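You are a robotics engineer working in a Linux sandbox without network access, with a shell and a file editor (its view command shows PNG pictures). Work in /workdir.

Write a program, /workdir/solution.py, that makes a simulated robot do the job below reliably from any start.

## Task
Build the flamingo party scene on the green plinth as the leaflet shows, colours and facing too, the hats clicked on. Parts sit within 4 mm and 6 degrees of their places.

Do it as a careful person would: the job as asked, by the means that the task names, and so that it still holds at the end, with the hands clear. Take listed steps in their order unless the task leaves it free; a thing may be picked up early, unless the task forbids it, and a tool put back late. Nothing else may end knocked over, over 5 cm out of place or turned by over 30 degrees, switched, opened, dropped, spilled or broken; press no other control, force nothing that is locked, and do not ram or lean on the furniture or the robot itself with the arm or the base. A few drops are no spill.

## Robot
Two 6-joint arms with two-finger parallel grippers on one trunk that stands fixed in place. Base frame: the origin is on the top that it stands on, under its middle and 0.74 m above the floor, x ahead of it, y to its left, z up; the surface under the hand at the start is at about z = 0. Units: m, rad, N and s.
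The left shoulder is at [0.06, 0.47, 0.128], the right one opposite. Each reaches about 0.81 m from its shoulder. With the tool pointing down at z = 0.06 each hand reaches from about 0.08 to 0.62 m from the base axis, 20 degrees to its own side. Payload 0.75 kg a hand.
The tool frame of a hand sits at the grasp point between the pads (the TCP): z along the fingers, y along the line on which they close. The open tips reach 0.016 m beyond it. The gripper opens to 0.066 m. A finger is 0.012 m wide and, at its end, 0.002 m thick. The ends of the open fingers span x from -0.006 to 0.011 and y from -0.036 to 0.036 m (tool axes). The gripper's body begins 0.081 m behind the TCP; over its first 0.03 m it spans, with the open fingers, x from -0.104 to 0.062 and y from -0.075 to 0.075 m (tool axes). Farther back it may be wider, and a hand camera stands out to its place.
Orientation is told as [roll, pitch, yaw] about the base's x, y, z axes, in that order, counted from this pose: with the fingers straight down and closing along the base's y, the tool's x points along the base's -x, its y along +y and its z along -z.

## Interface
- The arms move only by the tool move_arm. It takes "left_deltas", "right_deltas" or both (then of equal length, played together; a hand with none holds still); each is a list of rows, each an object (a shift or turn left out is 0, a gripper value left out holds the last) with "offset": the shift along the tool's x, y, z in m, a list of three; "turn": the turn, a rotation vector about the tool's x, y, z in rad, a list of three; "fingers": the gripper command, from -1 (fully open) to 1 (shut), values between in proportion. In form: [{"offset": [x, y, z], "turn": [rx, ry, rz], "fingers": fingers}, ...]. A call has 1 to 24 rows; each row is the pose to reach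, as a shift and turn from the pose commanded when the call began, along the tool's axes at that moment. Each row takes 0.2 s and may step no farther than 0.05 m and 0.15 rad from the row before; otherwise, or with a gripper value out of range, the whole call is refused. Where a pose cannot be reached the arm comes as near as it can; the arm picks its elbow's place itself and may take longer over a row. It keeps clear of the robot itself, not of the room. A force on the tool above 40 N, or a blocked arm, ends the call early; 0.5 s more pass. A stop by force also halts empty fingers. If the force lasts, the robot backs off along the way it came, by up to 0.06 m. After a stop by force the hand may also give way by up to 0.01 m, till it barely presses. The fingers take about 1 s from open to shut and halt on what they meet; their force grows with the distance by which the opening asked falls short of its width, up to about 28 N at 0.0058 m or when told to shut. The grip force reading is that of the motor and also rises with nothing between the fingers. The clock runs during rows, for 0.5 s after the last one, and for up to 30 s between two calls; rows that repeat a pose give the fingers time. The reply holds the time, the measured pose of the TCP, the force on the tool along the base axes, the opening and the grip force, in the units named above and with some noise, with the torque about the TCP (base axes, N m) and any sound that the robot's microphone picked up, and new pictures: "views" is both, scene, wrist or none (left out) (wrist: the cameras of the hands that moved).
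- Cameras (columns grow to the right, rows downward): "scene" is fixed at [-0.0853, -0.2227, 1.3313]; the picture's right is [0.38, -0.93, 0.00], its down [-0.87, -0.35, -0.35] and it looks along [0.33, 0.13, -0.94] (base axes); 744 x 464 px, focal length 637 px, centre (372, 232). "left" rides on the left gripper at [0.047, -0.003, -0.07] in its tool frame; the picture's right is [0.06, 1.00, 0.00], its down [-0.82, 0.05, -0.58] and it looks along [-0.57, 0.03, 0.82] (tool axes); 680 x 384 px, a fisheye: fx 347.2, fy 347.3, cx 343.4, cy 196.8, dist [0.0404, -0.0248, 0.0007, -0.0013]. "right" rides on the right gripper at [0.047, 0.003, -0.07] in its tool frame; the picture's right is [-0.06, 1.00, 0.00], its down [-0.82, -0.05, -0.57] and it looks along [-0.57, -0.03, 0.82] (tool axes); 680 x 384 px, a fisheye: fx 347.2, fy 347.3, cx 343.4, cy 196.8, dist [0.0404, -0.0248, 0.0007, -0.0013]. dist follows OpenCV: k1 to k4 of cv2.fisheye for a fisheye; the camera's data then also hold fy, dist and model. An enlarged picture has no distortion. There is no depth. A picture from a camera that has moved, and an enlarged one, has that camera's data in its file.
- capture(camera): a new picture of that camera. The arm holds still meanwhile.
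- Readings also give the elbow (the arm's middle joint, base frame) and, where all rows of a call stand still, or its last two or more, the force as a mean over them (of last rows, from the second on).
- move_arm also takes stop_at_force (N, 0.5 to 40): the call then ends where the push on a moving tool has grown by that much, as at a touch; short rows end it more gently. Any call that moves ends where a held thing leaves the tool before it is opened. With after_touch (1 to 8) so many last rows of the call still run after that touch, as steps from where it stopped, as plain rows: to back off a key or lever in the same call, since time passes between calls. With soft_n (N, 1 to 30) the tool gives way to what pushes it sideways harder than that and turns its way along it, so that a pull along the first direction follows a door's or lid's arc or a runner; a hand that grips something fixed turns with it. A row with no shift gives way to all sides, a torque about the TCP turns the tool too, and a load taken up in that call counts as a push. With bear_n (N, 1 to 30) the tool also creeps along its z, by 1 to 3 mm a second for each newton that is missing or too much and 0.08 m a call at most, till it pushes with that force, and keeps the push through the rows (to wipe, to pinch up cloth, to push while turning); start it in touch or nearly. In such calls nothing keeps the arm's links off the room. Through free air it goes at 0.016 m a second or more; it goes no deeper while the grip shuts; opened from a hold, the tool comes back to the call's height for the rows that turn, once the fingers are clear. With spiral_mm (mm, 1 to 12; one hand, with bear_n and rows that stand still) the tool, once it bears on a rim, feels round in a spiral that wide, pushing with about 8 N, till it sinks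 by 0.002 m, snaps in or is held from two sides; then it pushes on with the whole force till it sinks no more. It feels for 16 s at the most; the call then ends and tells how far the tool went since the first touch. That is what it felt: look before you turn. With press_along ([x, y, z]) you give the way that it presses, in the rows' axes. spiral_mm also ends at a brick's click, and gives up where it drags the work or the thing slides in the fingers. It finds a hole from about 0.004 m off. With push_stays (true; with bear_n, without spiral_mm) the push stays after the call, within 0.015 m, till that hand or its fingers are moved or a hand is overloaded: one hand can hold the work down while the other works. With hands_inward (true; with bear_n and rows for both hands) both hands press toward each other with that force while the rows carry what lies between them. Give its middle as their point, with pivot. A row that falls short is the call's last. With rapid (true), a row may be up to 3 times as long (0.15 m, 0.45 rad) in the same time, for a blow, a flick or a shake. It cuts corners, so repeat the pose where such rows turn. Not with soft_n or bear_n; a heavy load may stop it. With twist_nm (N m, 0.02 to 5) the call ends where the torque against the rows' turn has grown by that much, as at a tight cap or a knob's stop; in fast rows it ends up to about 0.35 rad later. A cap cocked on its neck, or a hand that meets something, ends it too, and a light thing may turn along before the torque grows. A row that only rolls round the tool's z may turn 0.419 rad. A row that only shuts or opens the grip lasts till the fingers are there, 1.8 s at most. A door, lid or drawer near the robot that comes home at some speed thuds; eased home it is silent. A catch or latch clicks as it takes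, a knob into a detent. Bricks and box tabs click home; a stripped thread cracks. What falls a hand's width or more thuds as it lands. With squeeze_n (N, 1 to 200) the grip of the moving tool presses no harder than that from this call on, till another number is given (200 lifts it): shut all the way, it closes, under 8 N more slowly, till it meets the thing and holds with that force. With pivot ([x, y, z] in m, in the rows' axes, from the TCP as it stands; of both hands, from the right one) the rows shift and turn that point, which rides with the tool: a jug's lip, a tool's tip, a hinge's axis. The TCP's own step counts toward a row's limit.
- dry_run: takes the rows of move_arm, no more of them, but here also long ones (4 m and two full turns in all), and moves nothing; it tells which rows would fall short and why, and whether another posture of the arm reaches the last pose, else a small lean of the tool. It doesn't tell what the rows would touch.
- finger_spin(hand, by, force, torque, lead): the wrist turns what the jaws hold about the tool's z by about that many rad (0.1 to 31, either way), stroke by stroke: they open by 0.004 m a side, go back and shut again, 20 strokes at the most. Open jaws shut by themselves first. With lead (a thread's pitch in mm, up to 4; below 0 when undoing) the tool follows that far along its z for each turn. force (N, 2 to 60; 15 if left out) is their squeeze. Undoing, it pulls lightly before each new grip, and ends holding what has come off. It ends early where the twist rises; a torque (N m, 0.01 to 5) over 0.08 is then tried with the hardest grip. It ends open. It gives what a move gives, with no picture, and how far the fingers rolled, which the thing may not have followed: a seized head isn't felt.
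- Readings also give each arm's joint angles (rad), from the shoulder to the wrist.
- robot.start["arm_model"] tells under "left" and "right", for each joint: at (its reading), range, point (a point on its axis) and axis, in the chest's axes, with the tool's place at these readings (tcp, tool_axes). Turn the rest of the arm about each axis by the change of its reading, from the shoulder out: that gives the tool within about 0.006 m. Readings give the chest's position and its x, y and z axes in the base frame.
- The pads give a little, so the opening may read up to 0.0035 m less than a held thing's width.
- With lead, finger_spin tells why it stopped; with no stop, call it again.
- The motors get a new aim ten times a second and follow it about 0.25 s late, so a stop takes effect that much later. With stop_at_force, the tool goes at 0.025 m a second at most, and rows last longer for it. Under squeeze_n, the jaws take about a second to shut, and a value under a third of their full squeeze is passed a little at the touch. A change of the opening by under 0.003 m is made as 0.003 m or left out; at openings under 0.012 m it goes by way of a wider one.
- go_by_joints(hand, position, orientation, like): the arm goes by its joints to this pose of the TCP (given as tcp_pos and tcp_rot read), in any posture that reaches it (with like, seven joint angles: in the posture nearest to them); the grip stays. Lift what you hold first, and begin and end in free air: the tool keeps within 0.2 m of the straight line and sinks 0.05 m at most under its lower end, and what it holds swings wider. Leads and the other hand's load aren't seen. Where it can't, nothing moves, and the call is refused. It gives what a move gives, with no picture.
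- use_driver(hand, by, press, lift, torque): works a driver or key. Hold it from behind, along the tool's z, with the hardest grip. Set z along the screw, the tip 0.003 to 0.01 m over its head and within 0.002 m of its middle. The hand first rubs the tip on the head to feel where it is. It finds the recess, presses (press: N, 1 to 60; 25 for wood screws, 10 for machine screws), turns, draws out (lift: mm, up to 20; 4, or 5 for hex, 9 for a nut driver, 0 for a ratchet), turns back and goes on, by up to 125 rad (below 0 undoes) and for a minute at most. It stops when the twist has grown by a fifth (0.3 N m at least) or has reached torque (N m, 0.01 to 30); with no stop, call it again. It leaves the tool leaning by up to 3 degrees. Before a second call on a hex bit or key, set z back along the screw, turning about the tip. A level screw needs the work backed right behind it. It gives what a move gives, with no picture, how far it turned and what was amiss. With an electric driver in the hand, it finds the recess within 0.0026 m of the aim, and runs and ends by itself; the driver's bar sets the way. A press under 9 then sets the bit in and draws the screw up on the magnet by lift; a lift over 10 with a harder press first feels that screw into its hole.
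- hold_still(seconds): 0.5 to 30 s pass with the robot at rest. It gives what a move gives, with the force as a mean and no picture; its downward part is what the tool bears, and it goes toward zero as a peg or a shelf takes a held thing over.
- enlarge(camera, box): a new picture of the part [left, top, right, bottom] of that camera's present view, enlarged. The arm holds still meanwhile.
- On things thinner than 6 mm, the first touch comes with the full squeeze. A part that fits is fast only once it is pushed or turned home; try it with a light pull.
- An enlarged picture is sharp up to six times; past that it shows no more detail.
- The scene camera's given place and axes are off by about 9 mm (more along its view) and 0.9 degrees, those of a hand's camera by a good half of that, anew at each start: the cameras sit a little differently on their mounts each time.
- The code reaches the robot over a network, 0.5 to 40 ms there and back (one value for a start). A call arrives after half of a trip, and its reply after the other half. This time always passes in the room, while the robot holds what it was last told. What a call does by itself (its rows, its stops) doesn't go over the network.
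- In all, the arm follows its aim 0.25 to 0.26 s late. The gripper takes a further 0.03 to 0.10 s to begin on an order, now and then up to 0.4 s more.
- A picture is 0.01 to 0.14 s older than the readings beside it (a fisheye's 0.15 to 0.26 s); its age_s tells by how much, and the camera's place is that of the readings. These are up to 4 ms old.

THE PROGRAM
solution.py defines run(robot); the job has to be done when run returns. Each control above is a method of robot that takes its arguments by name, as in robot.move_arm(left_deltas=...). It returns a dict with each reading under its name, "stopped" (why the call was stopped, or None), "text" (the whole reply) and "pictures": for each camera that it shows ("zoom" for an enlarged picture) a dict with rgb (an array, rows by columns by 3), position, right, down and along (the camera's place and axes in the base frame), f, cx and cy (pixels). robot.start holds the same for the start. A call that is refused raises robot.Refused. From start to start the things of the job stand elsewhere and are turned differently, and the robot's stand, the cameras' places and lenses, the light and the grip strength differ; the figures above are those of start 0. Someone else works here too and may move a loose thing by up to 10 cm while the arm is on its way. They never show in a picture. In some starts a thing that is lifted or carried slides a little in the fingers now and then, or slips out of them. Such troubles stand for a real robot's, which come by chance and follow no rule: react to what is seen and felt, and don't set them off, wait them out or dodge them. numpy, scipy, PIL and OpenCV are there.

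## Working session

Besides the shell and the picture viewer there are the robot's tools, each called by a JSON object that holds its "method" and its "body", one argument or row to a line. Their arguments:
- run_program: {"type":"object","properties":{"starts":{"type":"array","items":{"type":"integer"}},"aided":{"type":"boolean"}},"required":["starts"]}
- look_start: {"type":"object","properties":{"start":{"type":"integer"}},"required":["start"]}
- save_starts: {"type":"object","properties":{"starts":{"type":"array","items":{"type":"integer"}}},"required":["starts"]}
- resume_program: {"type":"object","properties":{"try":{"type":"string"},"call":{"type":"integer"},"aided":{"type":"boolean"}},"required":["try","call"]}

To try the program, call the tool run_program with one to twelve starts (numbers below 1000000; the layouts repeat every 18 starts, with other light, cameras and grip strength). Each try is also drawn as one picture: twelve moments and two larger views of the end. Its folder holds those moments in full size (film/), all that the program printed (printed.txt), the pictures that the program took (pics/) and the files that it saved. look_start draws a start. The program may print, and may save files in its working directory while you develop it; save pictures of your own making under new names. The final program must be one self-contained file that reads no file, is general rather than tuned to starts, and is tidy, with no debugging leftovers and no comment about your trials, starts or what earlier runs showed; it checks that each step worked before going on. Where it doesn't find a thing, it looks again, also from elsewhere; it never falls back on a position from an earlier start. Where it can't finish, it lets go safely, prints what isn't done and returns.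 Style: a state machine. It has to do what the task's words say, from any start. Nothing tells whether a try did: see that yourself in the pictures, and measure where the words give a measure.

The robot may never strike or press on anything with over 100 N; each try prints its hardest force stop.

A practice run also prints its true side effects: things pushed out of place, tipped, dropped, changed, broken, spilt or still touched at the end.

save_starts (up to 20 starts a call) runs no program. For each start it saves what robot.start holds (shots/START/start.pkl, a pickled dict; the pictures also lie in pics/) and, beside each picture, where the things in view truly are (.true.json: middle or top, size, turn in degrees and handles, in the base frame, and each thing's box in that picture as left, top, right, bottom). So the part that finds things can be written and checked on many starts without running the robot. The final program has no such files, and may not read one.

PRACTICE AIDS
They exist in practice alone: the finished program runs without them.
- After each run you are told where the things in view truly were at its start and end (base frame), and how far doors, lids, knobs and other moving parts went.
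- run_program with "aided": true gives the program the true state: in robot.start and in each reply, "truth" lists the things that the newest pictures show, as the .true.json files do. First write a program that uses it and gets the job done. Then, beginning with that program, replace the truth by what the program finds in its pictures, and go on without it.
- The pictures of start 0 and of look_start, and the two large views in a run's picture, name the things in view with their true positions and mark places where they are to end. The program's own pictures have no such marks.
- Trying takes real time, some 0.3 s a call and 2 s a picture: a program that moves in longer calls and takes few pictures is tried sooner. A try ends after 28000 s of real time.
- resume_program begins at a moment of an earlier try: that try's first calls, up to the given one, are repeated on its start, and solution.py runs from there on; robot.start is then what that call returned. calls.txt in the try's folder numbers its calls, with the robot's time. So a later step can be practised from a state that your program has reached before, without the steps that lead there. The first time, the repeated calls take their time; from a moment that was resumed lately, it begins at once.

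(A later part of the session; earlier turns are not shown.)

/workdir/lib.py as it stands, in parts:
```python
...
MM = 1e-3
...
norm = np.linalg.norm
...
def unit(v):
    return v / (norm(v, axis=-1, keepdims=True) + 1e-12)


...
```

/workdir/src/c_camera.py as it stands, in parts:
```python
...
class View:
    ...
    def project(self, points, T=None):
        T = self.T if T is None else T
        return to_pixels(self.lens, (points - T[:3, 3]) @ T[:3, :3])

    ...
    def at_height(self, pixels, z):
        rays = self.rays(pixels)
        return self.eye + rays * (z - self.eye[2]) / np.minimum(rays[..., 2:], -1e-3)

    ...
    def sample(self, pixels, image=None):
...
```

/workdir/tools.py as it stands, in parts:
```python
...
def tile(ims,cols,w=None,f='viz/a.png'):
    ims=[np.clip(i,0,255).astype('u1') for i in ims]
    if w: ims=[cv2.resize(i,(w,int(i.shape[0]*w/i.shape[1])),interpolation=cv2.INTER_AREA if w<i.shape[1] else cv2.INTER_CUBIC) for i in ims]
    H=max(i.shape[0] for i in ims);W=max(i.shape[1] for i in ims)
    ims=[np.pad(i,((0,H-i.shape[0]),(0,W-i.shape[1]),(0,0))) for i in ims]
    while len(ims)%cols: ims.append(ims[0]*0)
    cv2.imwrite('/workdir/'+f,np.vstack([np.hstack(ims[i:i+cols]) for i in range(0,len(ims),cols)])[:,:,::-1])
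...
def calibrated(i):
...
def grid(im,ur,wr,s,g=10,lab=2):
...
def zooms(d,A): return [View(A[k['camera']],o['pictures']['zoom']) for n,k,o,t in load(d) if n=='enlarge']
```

```bash
cd /workdir && cat src/d_arm.py src/e_plinth.py
```

```text
# -------------------------------------------------------------------- arms

class Arm:
    """One arm. Its joint angles q are the true ones: the readings plus calibrated offsets."""

    def __init__(self, robot, side):
        self.robot, self.side, self.other = robot, side, None
        self.lens = robot.start["pictures"][side]
        self.given_mount = inv(read_tool(robot.start, side)) @ camera_pose(self.lens)
        self.mount, self.offsets, self.base = self.given_mount, np.zeros(6), np.eye(4)
        self.blind = np.zeros(self.lens["rgb"].shape[:2], "u1")
        self.load = None
        self.read(robot.start)
        self.aim = None

    @property
    def q(self):
        return self.reading + self.offsets

    @property
    def tool(self):
        return self.tool_at(self.q)

    def tool_at(self, q):
        return self.base @ forward(self.side, q)[2]

    def joints_for(self, T):
        return inverse(self.side, inv(self.base) @ T)

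    def read(self, reply):
        self.reading = inverse(self.side, read_tool(reply, self.side))
        self.opening = reply[self.side + "_grip_width"]
        self.reply = reply

    def call(self, control, **arguments):
        try:
            reply = getattr(self.robot, control)(**arguments)
        except self.robot.Refused as refusal:
            raise Setback(f"{control} was refused: {refusal}") from refusal
        self.read(reply)
        self.other.read(reply)
        return reply

    def anchor(self, aim):
        """Rows count from the commanded pose; this call makes that pose a known one."""
        T = forward(self.side, aim)[2]
        angles = Rotation.from_matrix(T[:3, :3] @ FINGERS_DOWN).as_euler("xyz")
        self.call("go_by_joints", hand=self.side, position=T[:3, 3].tolist(), orientation=angles.tolist(),
                  like=list(self.reply[self.side + "_joint angles"]))
        self.aim = aim

    def steps(self, a, b, pace=1.0):
        """Aims from a to b, as far apart as rows may be."""
        for n in itertools.count(1):
            aims = np.linspace(a, b, n + 1)
            T = forward(self.side, aims)[2]
            twist = to_twist(inv(T[:-1]) @ T[1:])
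            if norm(twist[:, :3], axis=1).max() < 0.048 * pace and norm(twist[:, 3:], axis=1).max() < 0.145 * pace:
                return list(aims[1:])

    def send(self, aims, opening=None, **options):
        for i in range(0, len(aims), 24):
            twists = to_twist(inv(forward(self.side, self.aim)[2]) @ forward(self.side, aims[i:i + 24])[2])
            rows = [{"offset": t[:3].tolist(), "turn": t[3:].tolist()} for t in twists]
            if opening is not None:
                rows[0]["fingers"] = float(np.clip(1 - 2 * opening / OPEN, -1, 1))
            reply = self.call("move_arm", **{self.side + "_deltas": rows}, **options)
            self.aim = aims[i:i + 24][-1]
        return reply

    def follow(self, path, hold=2, **options):
        aims = [self.aim]
        for q in path:
            aims += self.steps(aims[-1], q - self.offsets) + [q - self.offsets]
        return self.send(aims[1:-1] + aims[-1:] * hold, **options)

    def in_sight(self, points):
        """Whether points, given in the camera's frame, show beside the open fingers."""
        size = np.array(self.blind.shape[::-1])
        pixels = np.round(to_pixels(self.lens, points)).astype(int)
        within = pixels.clip(0, size - 1)
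        return (pixels == within).all(-1) & (self.blind[within[..., 1], within[..., 0]] == 0)

    def look(self):
        return View(self, self.robot.capture(camera=self.side)["pictures"][self.side])

    def zoom(self, points):
        """An enlarged picture that holds the points."""
        pixels = to_pixels(self.lens, apply(inv(self.tool @ self.mount), points))
        size = np.array(self.lens["rgb"].shape[1::-1])
        half = np.clip(np.ptp(pixels, axis=0).max() / 2, 57, size[1] / 2)
        middle = np.clip((pixels.min(0) + pixels.max(0)) / 2, half, size - half)
        frame_box = [int(v) for v in np.r_[middle - half, middle + half]]
        return View(self, self.robot.enlarge(camera=self.side, box=frame_box)["pictures"]["zoom"])

    def sighting(self, target, azimuth, elevation, distance, roll=0.0, above=0.25):
        """Joint angles from which the camera sees the target, so far above the picture's middle."""
        eye = pose(target - heading(azimuth, -elevation) * np.asarray(distance)[..., None])
        level = pose(axes=np.c_[Y, Z, X])
        camera = eye @ turn(2, azimuth) @ turn(1, elevation) @ level @ turn(2, roll) @ turn(0, -above)
        return self.joints_for(camera @ inv(self.mount))

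    def boxes(self, q=None):
        """This arm as obstacles."""
        elbow, wrist, tool = forward(self.side, self.q if q is None else q)
        shoulder = SHOULDERS[self.side]
        return np.vstack([capsule(shoulder * [1, 1, 0], shoulder, 0.07), capsule(shoulder, elbow, 0.06),
                          capsule(elbow, wrist, 0.045), moved(tool, hand_boxes(self.opening))])


# --------------------------------------------- the plinth, and calibration on it
# Plinth frame: middle of its top, x to its back, y to the left as seen from its front.

PLINTH_HALF = np.array([62, 126]) * MM
PLINTH_TOP = 26 * MM
SLOTS = np.array([[-46, 62, 2.4, 15.5], [-46, -62, 2.4, 15.5], [-18, 0, 2.4, 15.5], [12, 36, 2.4, 15.5],
                  [12, -34, 2.4, 15.5], [46, 0, 2.4, 50.5], [-46, 17, 8.75, 8.75], [-46, -17, 8.75, 8.75]]) * MM
HOLES = np.array([[-26, 110], [-2, 82], [-2, -82], [-26, -110], [22, 112], [44, 85], [44, -85], [22, -112]]) * MM
HOLE_RADIUS = 2.9 * MM
# The corners at the open fingers' ends that a hand's own camera sees, in the tool frame.
FINGER_CORNERS = np.array([[7.8, -33.3, 16], [-2, -33.3, 16], [7.8, 33.3, 16], [-2, 33.3, 16]]) * MM


def plinth_rims():
    """Points on the rims of the plinth's top, with the directions that lead onto the top."""
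    points, onto = [], []
    for x, y, *half in np.r_[SLOTS, [[0, 0, *PLINTH_HALF]]]:
        outer = half[0] == PLINTH_HALF[0]
        for k, sign in itertools.product((0, 1), (-1, 1)):
            count = 20 // (k + 1) if outer else int(np.clip(half[1 - k] / (2 * MM), 2, 16))
            across, along = np.eye(3)[k] * sign, np.eye(3)[1 - k]
            for t in np.linspace(-1, 1, count + 2)[1:-1]:
                points.append([x, y, 0] + across * half[k] + along * t * half[1 - k])
                onto.append(-across if outer else across)
    for (x, y), outward in itertools.product(HOLES, heading(np.arange(12) * 30 * DEG)):
        points.append([x, y, 0] + HOLE_RADIUS * outward)
        onto.append(outward)
    return np.array(points), np.array(onto)


RIMS, ONTO_TOP = plinth_rims()


def is_green(rgb):
    return (rgb[..., 1] > 1.12 * rgb[..., 0]) & (rgb[..., 1] > 1.25 * rgb[..., 2]) & (rgb[..., 1] > 45)


def scan_lines(view, pixels, normals, reach):
    """The colours along each pixel's normal, at half-pixel steps."""
    steps = np.arange(-reach - 3, reach + 3.1, 0.5)
    along = normals[:, None, ::-1] * [1, -1]
    line = pixels[:, None] + steps[:, None] * normals[:, None]
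    return steps, sum(view.sample(line + k * along) for k in (-0.7, 0, 0.7)) / 3


def strongest(steps, strength, score):
    """Where along each line the score peaks, to a fraction of a step, and that step's index."""
    i = np.argmax(score[:, 6:-6], 1) + 6
    a, b, c = (strength[np.arange(len(i)), i + k] for k in (-1, 0, 1))
    return steps[i] + 0.5 * np.clip(0.5 * (a - c) / np.minimum(a - 2 * b + c, -1e-9), -1, 1), i, (b >= a) & (b >= c)


def image_normals(view, points, tangents, outward, T=None):
    pixels = view.project(points, T)
    normals = unit((view.project(points + 1e-4 * tangents, T) - pixels)[:, ::-1] * [1, -1])
    side = np.sum((view.project(points + 1e-4 * outward, T) - pixels) * normals, 1)
    return pixels, normals * np.where(side < 0, -1, 1)[:, None]


def find_rims(view, T, reach, usable):
    """The rims as seen by a camera at about T in the plinth frame."""
    points, onto = RIMS[usable], ONTO_TOP[usable]
    pixels, normals = image_normals(view, points, np.cross(onto, Z), onto, T)
    steps, colours = scan_lines(view, pixels, normals, reach)
    rise = 2 * ndimage.gaussian_filter1d(colours[..., 1], 1.5, axis=1, order=1)
    shift, i, peaked = strongest(steps, rise, rise * np.roll(is_green(colours), -4, 1))
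    n = np.arange(len(i))
    good = peaked & (rise[n, i] > 6) & is_green(colours[n, i + 4]) & view.inside(pixels, reach + 3)
    return points[good], (pixels + shift[:, None] * normals)[good], normals[good]


def robust_fit(residuals, size, scale, prior=None, rounds=4):
    """Small parameters that null the residuals; also their information and the residuals left."""
    x = np.zeros(size)
    prior = prior or (lambda v: v)
    for _ in range(rounds):
        r, p = residuals(x), prior(x)
        J = np.stack([residuals(x + d) - r for d in 1e-6 * np.eye(size)], 1) / 1e-6
        P = np.stack([prior(x + d) - p for d in 1e-6 * np.eye(size)], 1) / 1e-6
        weighted = J.T / (scale ** 2 + r ** 2)
        information = weighted @ J + P.T @ P
        x = x - np.linalg.solve(information, weighted @ r + P.T @ p)
    return x, information, residuals(x)


def fit_camera(view, T, reaches, usable, slack):
    """Refines the camera's pose T in the plinth frame; slack is how far off that may be."""
    guess = T
    for reach in reaches:
        points, pixels, normals = find_rims(view, T, reach, usable)
        x, information, left = robust_fit(
            lambda v: np.sum((view.project(points, T @ from_twist(v)) - pixels) * normals, 1), 6, reach / 5,
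            lambda v: to_twist(inv(guess) @ T @ from_twist(v)) / slack)
        T = T @ from_twist(x)
    return T, information, int(np.sum(np.abs(left) < 0.7))


def top_map(view, T, half=(0.13, 0.19)):
    """The view redrawn in the plane z = 0 as seen from T, one pixel to a millimetre."""
    x, y = np.meshgrid(*(np.arange(-h, h, MM) for h in half), indexing="ij")
    pixels = view.project(np.dstack([x, y, 0 * x]), T)
    return view.sample(pixels) * view.inside(pixels, 0)[..., None]


def match_openings(view, T):
    """Pairs the dark spots in the green with the plinth's openings: a score and a better T."""
    rgb = top_map(view, T)
    green = is_green(rgb)
    if green.sum() < 8000:
        return 0, T
    green &= rgb[..., 1] > 0.75 * np.median(rgb[green, 1])
    contours, tree = cv2.findContours(green.astype("u1"), cv2.RETR_CCOMP, cv2.CHAIN_APPROX_NONE)
    spots = np.array([c[:, 0, ::-1].mean(0) - np.array(green.shape) / 2 for c, links in zip(contours, tree[0])
                      if links[3] >= 0 and cv2.contourArea(c) > 15]).reshape(-1, 2)[:40] * MM
    if len(spots) < 6:
        return 0, T
    model = np.r_[SLOTS[:, :2], HOLES]
    turned = model @ turn(2, np.arange(-0.14, 0.15, 0.02))[:, :2, :2]
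    offsets = spots[:, None] - turned[:, None]
    best, distances = 0, None
    for offset in offsets:
        trials = norm(offset - offset.reshape(-1, 1, 1, 2), axis=-1)
        scores = np.exp(-(trials.min(2) / (5 * MM)) ** 2).sum(1)
        if scores.max() > best:
            best, distances = scores.max(), trials[scores.argmax()]
    paired = distances.min(1) < 9 * MM
    points = np.pad(model[distances.argmin(1)[paired]], ((0, 0), (0, 1)))
    pixels = view.project(np.pad(spots[paired], ((0, 0), (0, 1))), T)
    x = robust_fit(lambda v: (view.project(points, T @ from_twist(v)) - pixels).ravel(), 6, 2.0,
                   lambda v: v / 0.04, rounds=8)[0]
    return best, T @ from_twist(x)


def rough_plinth(views):
    """The plinth's pose from the green patches of its size; its front shows in its openings."""
    found = []
    for view in views:
        contours = cv2.findContours(is_green(view.rgb).astype("u1"), cv2.RETR_EXTERNAL, cv2.CHAIN_APPROX_NONE)[0]
        for contour in sorted(contours, key=len)[-3:]:
            outline = view.at_height(contour[:, 0], PLINTH_TOP)[:, :2].astype("f4")
            middle, size, angle = cv2.minAreaRect(outline)
            misfit = norm(np.sort(size) - 2 * PLINTH_HALF)
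            found.append((misfit, middle, (angle + 90 * (size[0] > size[1])) * DEG, view))
    found = [f for f in sorted(found, key=lambda f: f[0])[:3] if f[0] < 0.05]
    if not found:
        raise Setback("the green plinth was not seen")
    guesses = [pose((*middle, PLINTH_TOP)) @ turn(2, angle + flip)
               for _, middle, angle, _ in found for flip in (0, np.pi)]
    return max(guesses, key=lambda P: sum(match_openings(f[3], inv(P) @ f[3].T)[0] for f in found))


def find_fingers(arm, views):
    """The fingers are what stays dark in all of a hand's views. Gives FINGER_CORNERS' pixels."""
    brightest = np.max([view.rgb[..., 0] for view in views if view.arm is arm], 0).astype("f4")
    arm.blind = cv2.dilate((brightest < np.percentile(brightest, [10, 85]).mean()).astype("u1"), np.ones((5, 5)))
    large = cv2.resize(brightest, None, fx=4, fy=4, interpolation=cv2.INTER_CUBIC)
    expected = to_pixels(arm.lens, apply(inv(arm.mount), FINGER_CORNERS)).reshape(2, 2, 2)
    corners = []
    for (u, v), inward in zip((4 * expected.mean(1)).astype(int), (1, -1)):
        patch = large[v - 240:v + 240, u - 280:u + 280]
        labels = ndimage.label(patch < np.percentile(patch, [3, 60]).mean())[0]
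        spots = np.argwhere(labels == np.bincount(labels[labels > 0]).argmax())[:, ::-1] + [u - 280, v - 240]
        for direction in ((0.7 * inward, -0.7), (inward, 0.07)):
            corners.append((spots[np.argsort(spots @ direction)[-6:]].mean(0) + 0.5) / 4 - 0.5)
    return np.array(corners)


def calibrate(arms, views):
    """Finds the arms' joint offsets, camera mounts and bases, and the plinth's pose, from the views."""
    first = rough_plinth(views)
    corners = {arm: find_fingers(arm, views) for arm in arms}
    per_arm = np.r_[15, 8, 8, 40, 30, 40, [4] * 3, [6] * 3, 1.5, 1.5, 1, 6, 6, 1]
    spread = np.r_[per_arm, per_arm, 50, 50, 0.3, 0.3, 0.3, 200] / 1000
    sightings = []

    def adopt(x):
        for arm, own in zip(arms, x[:-6].reshape(2, 3, 6)):
            foot = pose(SHOULDERS[arm.side])
            arm.offsets, arm.mount = own[0], arm.given_mount @ from_twist(own[1])
            arm.base = foot @ from_twist(own[2]) @ inv(foot)
        return first @ from_twist(x[-6:])

    def residuals(x):
        plinth = adopt(x)
        result = [x / spread]
        for arm in arms:
            result.append(2 * (to_pixels(arm.lens, apply(inv(arm.mount), FINGER_CORNERS)) - corners[arm]).ravel())
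            own = [s for s in sightings if s[0].arm is arm]
            if own:
                cameras = arm.tool_at([s[0].reading + arm.offsets for s in own]) @ arm.mount
                errors = to_twist(inv(plinth @ [s[1] for s in own]) @ cameras)
                result += [s[2] @ error for s, error in zip(own, errors)]
        return np.concatenate(result)

    x = np.zeros(len(spread))
    for rough in (True, False):
        plinth, sightings = adopt(x), []
        for view in views:
            view.place()
            T = inv(plinth) @ view.T
            score, T = match_openings(view, T) if rough else (np.inf, T)
            if score > 5:
                T, information, count = fit_camera(view, T, (4, 3, 2), view.covers(RIMS, T), 0.02)
                if count > 100:
                    doubt = inv(information) + np.diag(np.repeat([0.2 * MM, 0.0006], 3) ** 2)
                    sightings.append((view, T, inv(np.linalg.cholesky(doubt))))
        x = least_squares(residuals, x, loss="soft_l1", f_scale=2, x_scale=spread, max_nfev=25).x
    if min(sum(s[0].arm is arm for s in sightings) for arm in arms) < 4:
        raise Setback("the plinth was seen too seldom to calibrate on")
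    plinth = adopt(x)
    for view in views:
        view.place()
    DBG.update(x=x, res=residuals(x), sightings=sightings, corners=corners)
    return plinth


DBG = {}
```

```bash
cd /workdir && cat tools.py rec.py build.py exp/survey.py
```

```text
import sys,pickle,glob,json,time,os; sys.path.insert(0,'/workdir')
import build; exec(build.lib())
np.set_printoptions(precision=2,suppress=True,linewidth=200)
def unpack(o):
    o=dict(o)
    if 'pictures' in o: o['pictures']={c:{**p,'rgb':cv2.imdecode(p['rgb'],1) if p['rgb'].ndim<3 else p['rgb']} for c,p in o['pictures'].items()}
    return o
def load(d): return [(n,k,unpack(o),t) for n,k,o,t in pickle.load(open(d+'/log.pkl','rb'))]
class Fake:
    Refused=KeyError
    def __init__(s,start): s.start=start
def arms_of(start):
    r=Fake(start);A={n:Arm(r,n) for n in SHOULDERS};A['left'].other=A['right'];A['right'].other=A['left'];return A
def tile(ims,cols,w=None,f='viz/a.png'):
    ims=[np.clip(i,0,255).astype('u1') for i in ims]
    if w: ims=[cv2.resize(i,(w,int(i.shape[0]*w/i.shape[1])),interpolation=cv2.INTER_AREA if w<i.shape[1] else cv2.INTER_CUBIC) for i in ims]
    H=max(i.shape[0] for i in ims);W=max(i.shape[1] for i in ims)
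    ims=[np.pad(i,((0,H-i.shape[0]),(0,W-i.shape[1]),(0,0))) for i in ims]
    while len(ims)%cols: ims.append(ims[0]*0)
    cv2.imwrite('/workdir/'+f,np.vstack([np.hstack(ims[i:i+cols]) for i in range(0,len(ims),cols)])[:,:,::-1])
def sdir(i): return '/workdir/runs/%s_start%d'%('012' if i<3 else '013' if i<15 else '014',i)
def survey(i):
    L=load(sdir(i));A=arms_of(L[0][2]);V=[];truth={}
    for n,k,o,t in L:
        if t=='view':
            for c,p in o['pictures'].items(): V.append(View(A[c],p))
        for th in o.get('truth',[]): truth[(th['name'],tuple(np.round(th['centre'],2)))]=th
    return A,V,list(truth.values())
def calibrated(i):
    A,V,truth=survey(i);f='/workdir/cache/cal%d.pkl'%i
    if not os.path.exists(f):
        os.makedirs('/workdir/cache',exist_ok=True);P=calibrate(list(A.values()),V)
        pickle.dump((P,{n:(a.offsets,a.mount,a.base,a.blind) for n,a in A.items()}),open(f,'wb'))
    P,C=pickle.load(open(f,'rb'))
    for n,a in A.items(): a.offsets,a.mount,a.base,a.blind=C[n]
    for v in V: v.place()
    return A,V,P,truth
def mosaic(V,O,U,W,ur,wr,s=1.):
    w,u=np.meshgrid(np.arange(wr[1],wr[0],-s),np.arange(ur[0],ur[1],s),indexing='ij')
    Xs=O+(u[...,None]*U+w[...,None]*W)*MM;st=[]
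    for v in V:
        c=v.sample(v.project(Xs));c[~v.covers(Xs)|(norm(Xs-v.eye,axis=-1)>.5)]=np.nan;st.append(c.astype('f2'))
    st=np.sort(np.array(st),0);n=np.isfinite(st).sum(0)
    return np.nan_to_num(np.take_along_axis(st,(np.maximum(n-1,0)//2)[None],0)[0].astype('f4'))
def grid(im,ur,wr,s,g=10,lab=2):
    im=np.ascontiguousarray(np.clip(im,0,255).astype('u1'));ov=im.copy()
    for a in range(int(np.ceil(ur[0]/g))*g,int(ur[1])+1,g):
        x=int(round((a-ur[0])/s));cv2.line(ov,(x,0),(x,9999),(0,255,255),1)
        if a%(lab*g)==0:[cv2.putText(i,str(a),(x+1,12),0,.4,(255,0,0)) for i in (im,ov)]
    for a in range(int(np.ceil(wr[0]/g))*g,int(wr[1])+1,g):
        y=int(round((wr[1]-a)/s));cv2.line(ov,(0,y),(9999,y),(0,255,255),1)
        if a%(lab*g)==0:[cv2.putText(i,str(a),(1,y-1),0,.4,(255,0,0)) for i in (im,ov)]
    return cv2.addWeighted(im,.75,ov,.25,0)
def rect(V,O,U,W,ur,wr,s,g=10,gam=1): return grid(255*(mosaic(V,np.array(O),np.array(U),np.array(W),ur,wr,s)/255)**gam,ur,wr,s,g)
def zooms(d,A): return [View(A[k['camera']],o['pictures']['zoom']) for n,k,o,t in load(d) if n=='enlarge']
import pickle, time, traceback
LOG=[]
def pack(o):
    o=dict(o)
    if 'pictures' in o: o['pictures']={c:{**p,'rgb':cv2.imencode('.png',np.asarray(p['rgb']),[cv2.IMWRITE_PNG_COMPRESSION,1])[1]} for c,p in o['pictures'].items()}
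    return o
class Rec:
    def __init__(s,r): s.r=r; s.start=r.start; s.Refused=r.Refused; s.tag=''; LOG.append(('start',{},pack(r.start),''))
    def __getattr__(s,n):
        def f(**kw):
            t=time.time()
            o=getattr(s.r,n)(**kw); o['wall']=time.time()-t; LOG.append((n,kw,pack(o),s.tag)); return o
        return f
def log(*a): print(*a,file=open('dev.txt','a'))
def run(robot):
    np.set_printoptions(precision=2,suppress=True,linewidth=200)
    try: main(Rec(robot))
    except Exception: log(traceback.format_exc()); print(traceback.format_exc()[-600:])
    finally: pickle.dump(LOG,open('log.pkl','wb'))
import glob,sys
def lib(): return ''.join(open(f).read() for f in sorted(glob.glob('/workdir/src/*.py')))
if __name__=='__main__':
    open('/workdir/lib.py','w').write(lib())
    if len(sys.argv)>1:
        extra='' if sys.argv[1]=='final' else '\n\n'+open('/workdir/rec.py').read()+'\n\n'+open(sys.argv[1]).read()
        open('/workdir/solution.py','w').write(lib().rstrip()+'\n'+extra)
def main(robot):
    A={n:Arm(robot,n) for n in SHOULDERS};A['left'].other=A['right'];A['right'].other=A['left']
    V=[(.31,0,75,50,.30,0),(.31,0,50,70,.3,-70),(.31,0,30,65,.30,0),(.31,0,50,70,.3,60),(.31,0,5,55,.28,0),
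       (.42,.1,10,70,.3,0),(.42,.2,0,50,.33,0),(.42,.33,-25,60,.3,0),(.42,.33,30,75,.3,0),(.42,.2,40,70,.3,0),
       (.2,.12,120,65,.33,0),(.2,.12,60,75,.33,0),(.2,.33,40,85,.33,0),(.2,.33,90,70,.33,0)]
    for n,a in A.items():
        robot.tag='anchor';a.anchor(a.reading)
    park=lambda a:inverse(a.side,pose([.22,.42*(1 if a.side=='left' else -1),.3],FINGERS_DOWN))
    robot.tag='park';A['left'].follow([park(A['left'])])
    for n in('right','left'):
        a=A[n];sg=1 if n=='left' else -1
        for x,y,az,el,d,r in V:
            robot.tag='view'
            q=a.sighting(np.array([x,y*sg-.045*(y==0),.02]),-sg*az*DEG,el*DEG,d,sg*r*DEG)
            o=a.follow([q],views='wrist');LOG[-1][2]['aim']=a.aim
            if o['stopped'] or 'reach' in o['text']: print(n,x,y,o['stopped'],o['text'][-300:])
        robot.tag='park';a.follow([park(a)])
    robot.capture(camera='scene')
```

View /workdir/start0/pics/000_scene.png

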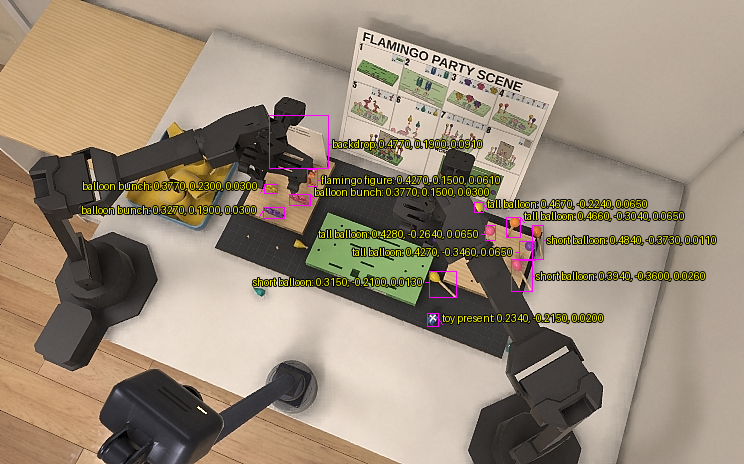

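```bash
cd /workdir && ls runs/012_start0 runs/012_start0/pics | head -50; cat t.py; python3 -c "
from tools import *
A,V,P,truth=calibrated(0)
for t in truth: print(t)
"
```

```text
runs/012_start0:
calls.txt
film
film.png
log.pkl
pics
printed.txt
solution.py

runs/012_start0/pics:
000_left.json
000_left.png
000_right.json
000_right.png
000_scene.json
000_scene.png
004_right.json
004_right.png
006_right.json
006_right.png
007_right.json
007_right.png
009_right.json
009_right.png
010_right.json
010_right.png
012_right.json
012_right.png
013_right.json
013_right.png
014_right.json
014_right.png
016_right.json
016_right.png
017_right.json
017_right.png
018_right.json
018_right.png
020_right.json
020_right.png
021_right.json
021_right.png
022_right.json
022_right.png
025_left.json
025_left.png
027_left.json
027_left.png
028_left.json
028_left.png
from tools import *
A,V,P,tr=calibrated(0)
o=np.r_[P[:2,3],0]
a=rect(V,o+.022*Z,-P[:3,1],P[:3,0],(-400,380),(-160,220),.55,20)
print(P)
tile([a],1)
# leaflet plane sweep
best=[]
for x0 in np.arange(.17,.26,.004):
  for lean in np.arange(8,26,2)*DEG:
    u,w=np.meshgrid(np.arange(-.2,.1,.003),np.arange(.02,.25,.003));Xs=o+(x0+w*np.sin(lean))[...,None]*P[:3,0]+u[...,None]*P[:3,1]+(w*np.cos(lean))[...,None]*Z
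    S=[]
    for v in V[:10]:
        c=v.sample(v.project(Xs))[...,2];c[~v.covers(Xs)]=np.nan;S.append(c)
    S=np.array(S);k=np.isfinite(S).sum(0)>2;best.append((np.nanstd(S[:,k],0).mean(),x0,lean))
best.sort();print(np.array(best[:5])*[1,1000,1/DEG]);_,x0,lean=best[0]
b=rect(V,o+x0*P[:3,0],-P[:3,1],np.sin(lean)*P[:3,0]+np.cos(lean)*Z,(-400,380),(-40,420),.55*2,20)
tile([a,b],1)
{'name': 'flamingo figure', 'centre': [0.427, 0.23, 0.067], 'size': [0.058, 0.004, 0.118], 'yaw': -90.0, 'tilt': 0, 'foot_top_z': [0.008, 0.126]}
{'name': 'flamingo figure', 'centre': [0.427, 0.15, 0.061], 'size': [0.051, 0.004, 0.106], 'yaw': -90.0, 'tilt': 0, 'foot_top_z': [0.008, 0.114]}
{'name': 'balloon bunch', 'centre': [0.377, 0.23, 0.03], 'size': [0.048, 0.004, 0.044], 'yaw': -90.0, 'tilt': 0, 'foot_top_z': [0.008, 0.052]}
{'name': 'balloon bunch', 'centre': [0.377, 0.15, 0.03], 'size': [0.048, 0.004, 0.044], 'yaw': -90.0, 'tilt': 0, 'foot_top_z': [0.008, 0.052]}
{'name': 'balloon bunch', 'centre': [0.327, 0.19, 0.03], 'size': [0.048, 0.004, 0.044], 'yaw': -90.0, 'tilt': 0, 'foot_top_z': [0.008, 0.052]}
{'name': 'backdrop', 'centre': [0.477, 0.19, 0.091], 'size': [0.13, 0.004, 0.166], 'yaw': -90.0, 'tilt': 0, 'foot_top_z': [0.008, 0.174]}
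{'name': 'tall balloon', 'centre': [0.427, -0.346, 0.065], 'size': [0.021, 0.02, 0.113], 'yaw': -90.0, 'tilt': 1, 'foot_top_z': [0.008, 0.121]}
{'name': 'tall balloon', 'centre': [0.467, -0.224, 0.065], 'size': [0.021, 0.02, 0.113], 'yaw': -90.0, 'tilt': 1, 'foot_top_z': [0.008, 0.121]}
{'name': 'short balloon', 'centre': [0.394, -0.36, 0.026], 'size': [0.021, 0.02, 0.074], 'yaw': -59.0, 'tilt': 74, 'foot_top_z': [0.002, 0.05]}
{'name': 'short balloon', 'centre': [0.484, -0.373, 0.011], 'size': [0.021, 0.02, 0.074], 'yaw': 122.0, 'tilt': 76, 'foot_top_z': [-0.008, 0.029]}
{'name': 'tall balloon', 'centre': [0.466, -0.304, 0.065], 'size': [0.021, 0.02, 0.113], 'yaw': -90.0, 'tilt': 1, 'foot_top_z': [0.008, 0.121]}
{'name': 'tall balloon', 'centre': [0.428, -0.264, 0.065], 'size': [0.021, 0.02, 0.113], 'yaw': -90.0, 'tilt': 1, 'foot_top_z': [0.008, 0.121]}
{'name': 'short balloon', 'centre': [0.315, -0.21, 0.013], 'size': [0.021, 0.02, 0.074], 'yaw': 158.0, 'tilt': 82, 'foot_top_z': [-0.002, 0.028]}
{'name': 'short balloon', 'centre': [0.433, -0.148, 0.013], 'size': [0.021, 0.02, 0.074], 'yaw': -61.0, 'tilt': 82, 'foot_top_z': [-0.002, 0.028]}
{'name': 'toy present', 'centre': [0.239, -0.387, 0.014], 'size': [0.016, 0.016, 0.028], 'yaw': 92.0, 'tilt': 0, 'foot_top_z': [0.0, 0.028]}
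{'name': 'toy present', 'centre': [0.234, -0.215, 0.02], 'size': [0.016, 0.016, 0.028], 'yaw': 71.0, 'tilt': 0, 'foot_top_z': [0.006, 0.034]}
{'name': 'party hat', 'centre': [0.286, 0.107, 0.012], 'size': [0.016, 0.016, 0.031], 'yaw': -151.0, 'tilt': 103, 'foot_top_z': [-0.002, 0.026]}
```

```bash
cd /workdir && cat > t.py <<'E'
from tools import *
A,V,P,tr=calibrated(0)
Zs=zooms('runs/011_start0',A)
for i,z in enumerate(Zs): print(i,z.arm.side,z.eye,z.lens['f'],z.T[:3,2])
tile([255*(z.rgb/255)**.8 for z in Zs[2:8]],3,560)
E
python3 t.py
```

```text
0 left [0.18 0.05 0.28] 777.8 [ 0.65 -0.4  -0.65]
1 left [0.14 0.04 0.17] 1033.3 [ 0.86 -0.2  -0.48]
2 left [0.25 0.18 0.23] 1139.2 [ 0.89  0.06 -0.45]
3 left [0.2  0.18 0.18] 1139.2 [ 0.87  0.08 -0.49]
4 left [0.24 0.12 0.19] 1822.8 [ 0.53 -0.14 -0.84]
5 right [ 0.27 -0.24  0.2 ] 1271.5 [ 0.5   0.32 -0.8 ]
6 right [ 0.15 -0.27  0.15] 1814.1 [ 0.71  0.47 -0.52]
7 right [ 0.29 -0.28  0.26] 1203.2 [ 0.87  0.26 -0.43]
8 right [ 0.24 -0.26  0.44] 849.4 [ 0.09  0.98 -0.2 ]
9 right [ 0.24 -0.26  0.44] 849.4 [ 0.09  0.98 -0.2 ]
10 right [ 0.24 -0.26  0.44] 849.4 [ 0.09  0.98 -0.19]
11 right [ 0.24 -0.26  0.44] 1717.8 [ 0.09  0.98 -0.19]
12 right [ 0.24 -0.26  0.45] 1717.8 [ 0.09  0.98 -0.19]
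13 left [0.23 0.1  0.27] 688.1 [ 0.54  0.03 -0.84]
14 left [0.23 0.1  0.27] 688.1 [ 0.54  0.03 -0.84]
15 left [0.23 0.1  0.27] 688.1 [ 0.54  0.03 -0.84]
```

View /workdir/viz/a.png

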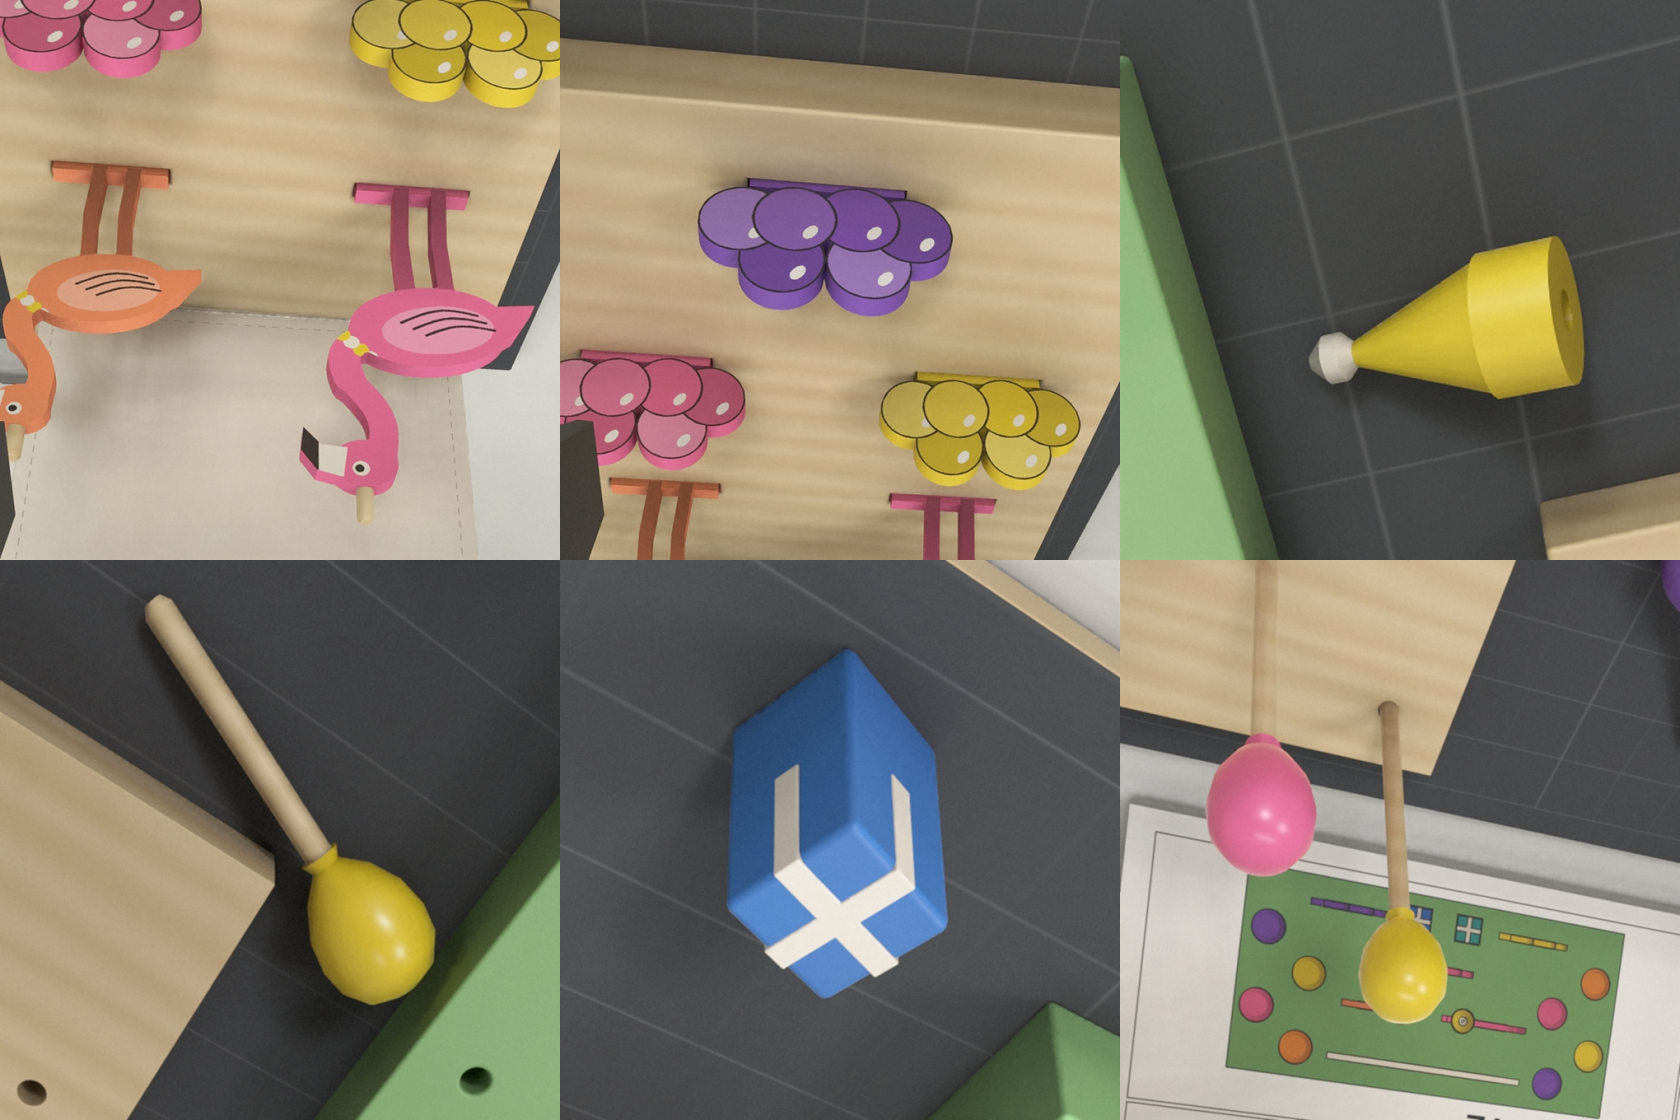

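```bash
cd /workdir && cat > t.py <<'E'
from tools import *
A,V,P,tr=calibrated(0)
Zs=zooms('runs/011_start0',A)
def rz(v,O,U,W,ur,wr,s,g):
    w,u=np.meshgrid(np.arange(wr[1],wr[0],-s),np.arange(ur[0],ur[1],s),indexing='ij')
    Xs=O+(u[...,None]*U+w[...,None]*W)*MM
    return grid(255*(v.sample(v.project(Xs))/255)**.75,ur,wr,s,g)
k=680/560
ims=[]
def axial(v,p0,z0,p1,z1,ur,wr,s,g):
    a=v.at_height(np.array(p0)*k,z0);b=v.at_height(np.array(p1)*k,z1);U=unit(b-a);W=unit(np.cross(U,(a+b)/2-v.eye))
    print(a,b,norm(b-a),np.degrees(np.arccos(U@unit((a+b)/2-v.eye))))
    return rz(v,a,U,W,ur,wr,s,g)
ims.append(axial(Zs[5],(153,40),.0085,(372,372),.0163,(-4,80),(-14,14),.055,2))
ims.append(axial(Zs[4],(447,310),.0145,(213,357),.0085,(-4,36),(-12,12),.0262,1))
tile(ims,1)
E
python3 t.py
```

```text
[ 0.3  -0.24  0.01] [ 0.32 -0.19  0.02] 0.062438112621559884 86.37162034877917
[0.28 0.12 0.01] [0.28 0.09 0.01] 0.028522545690251973 75.08088865913112
```

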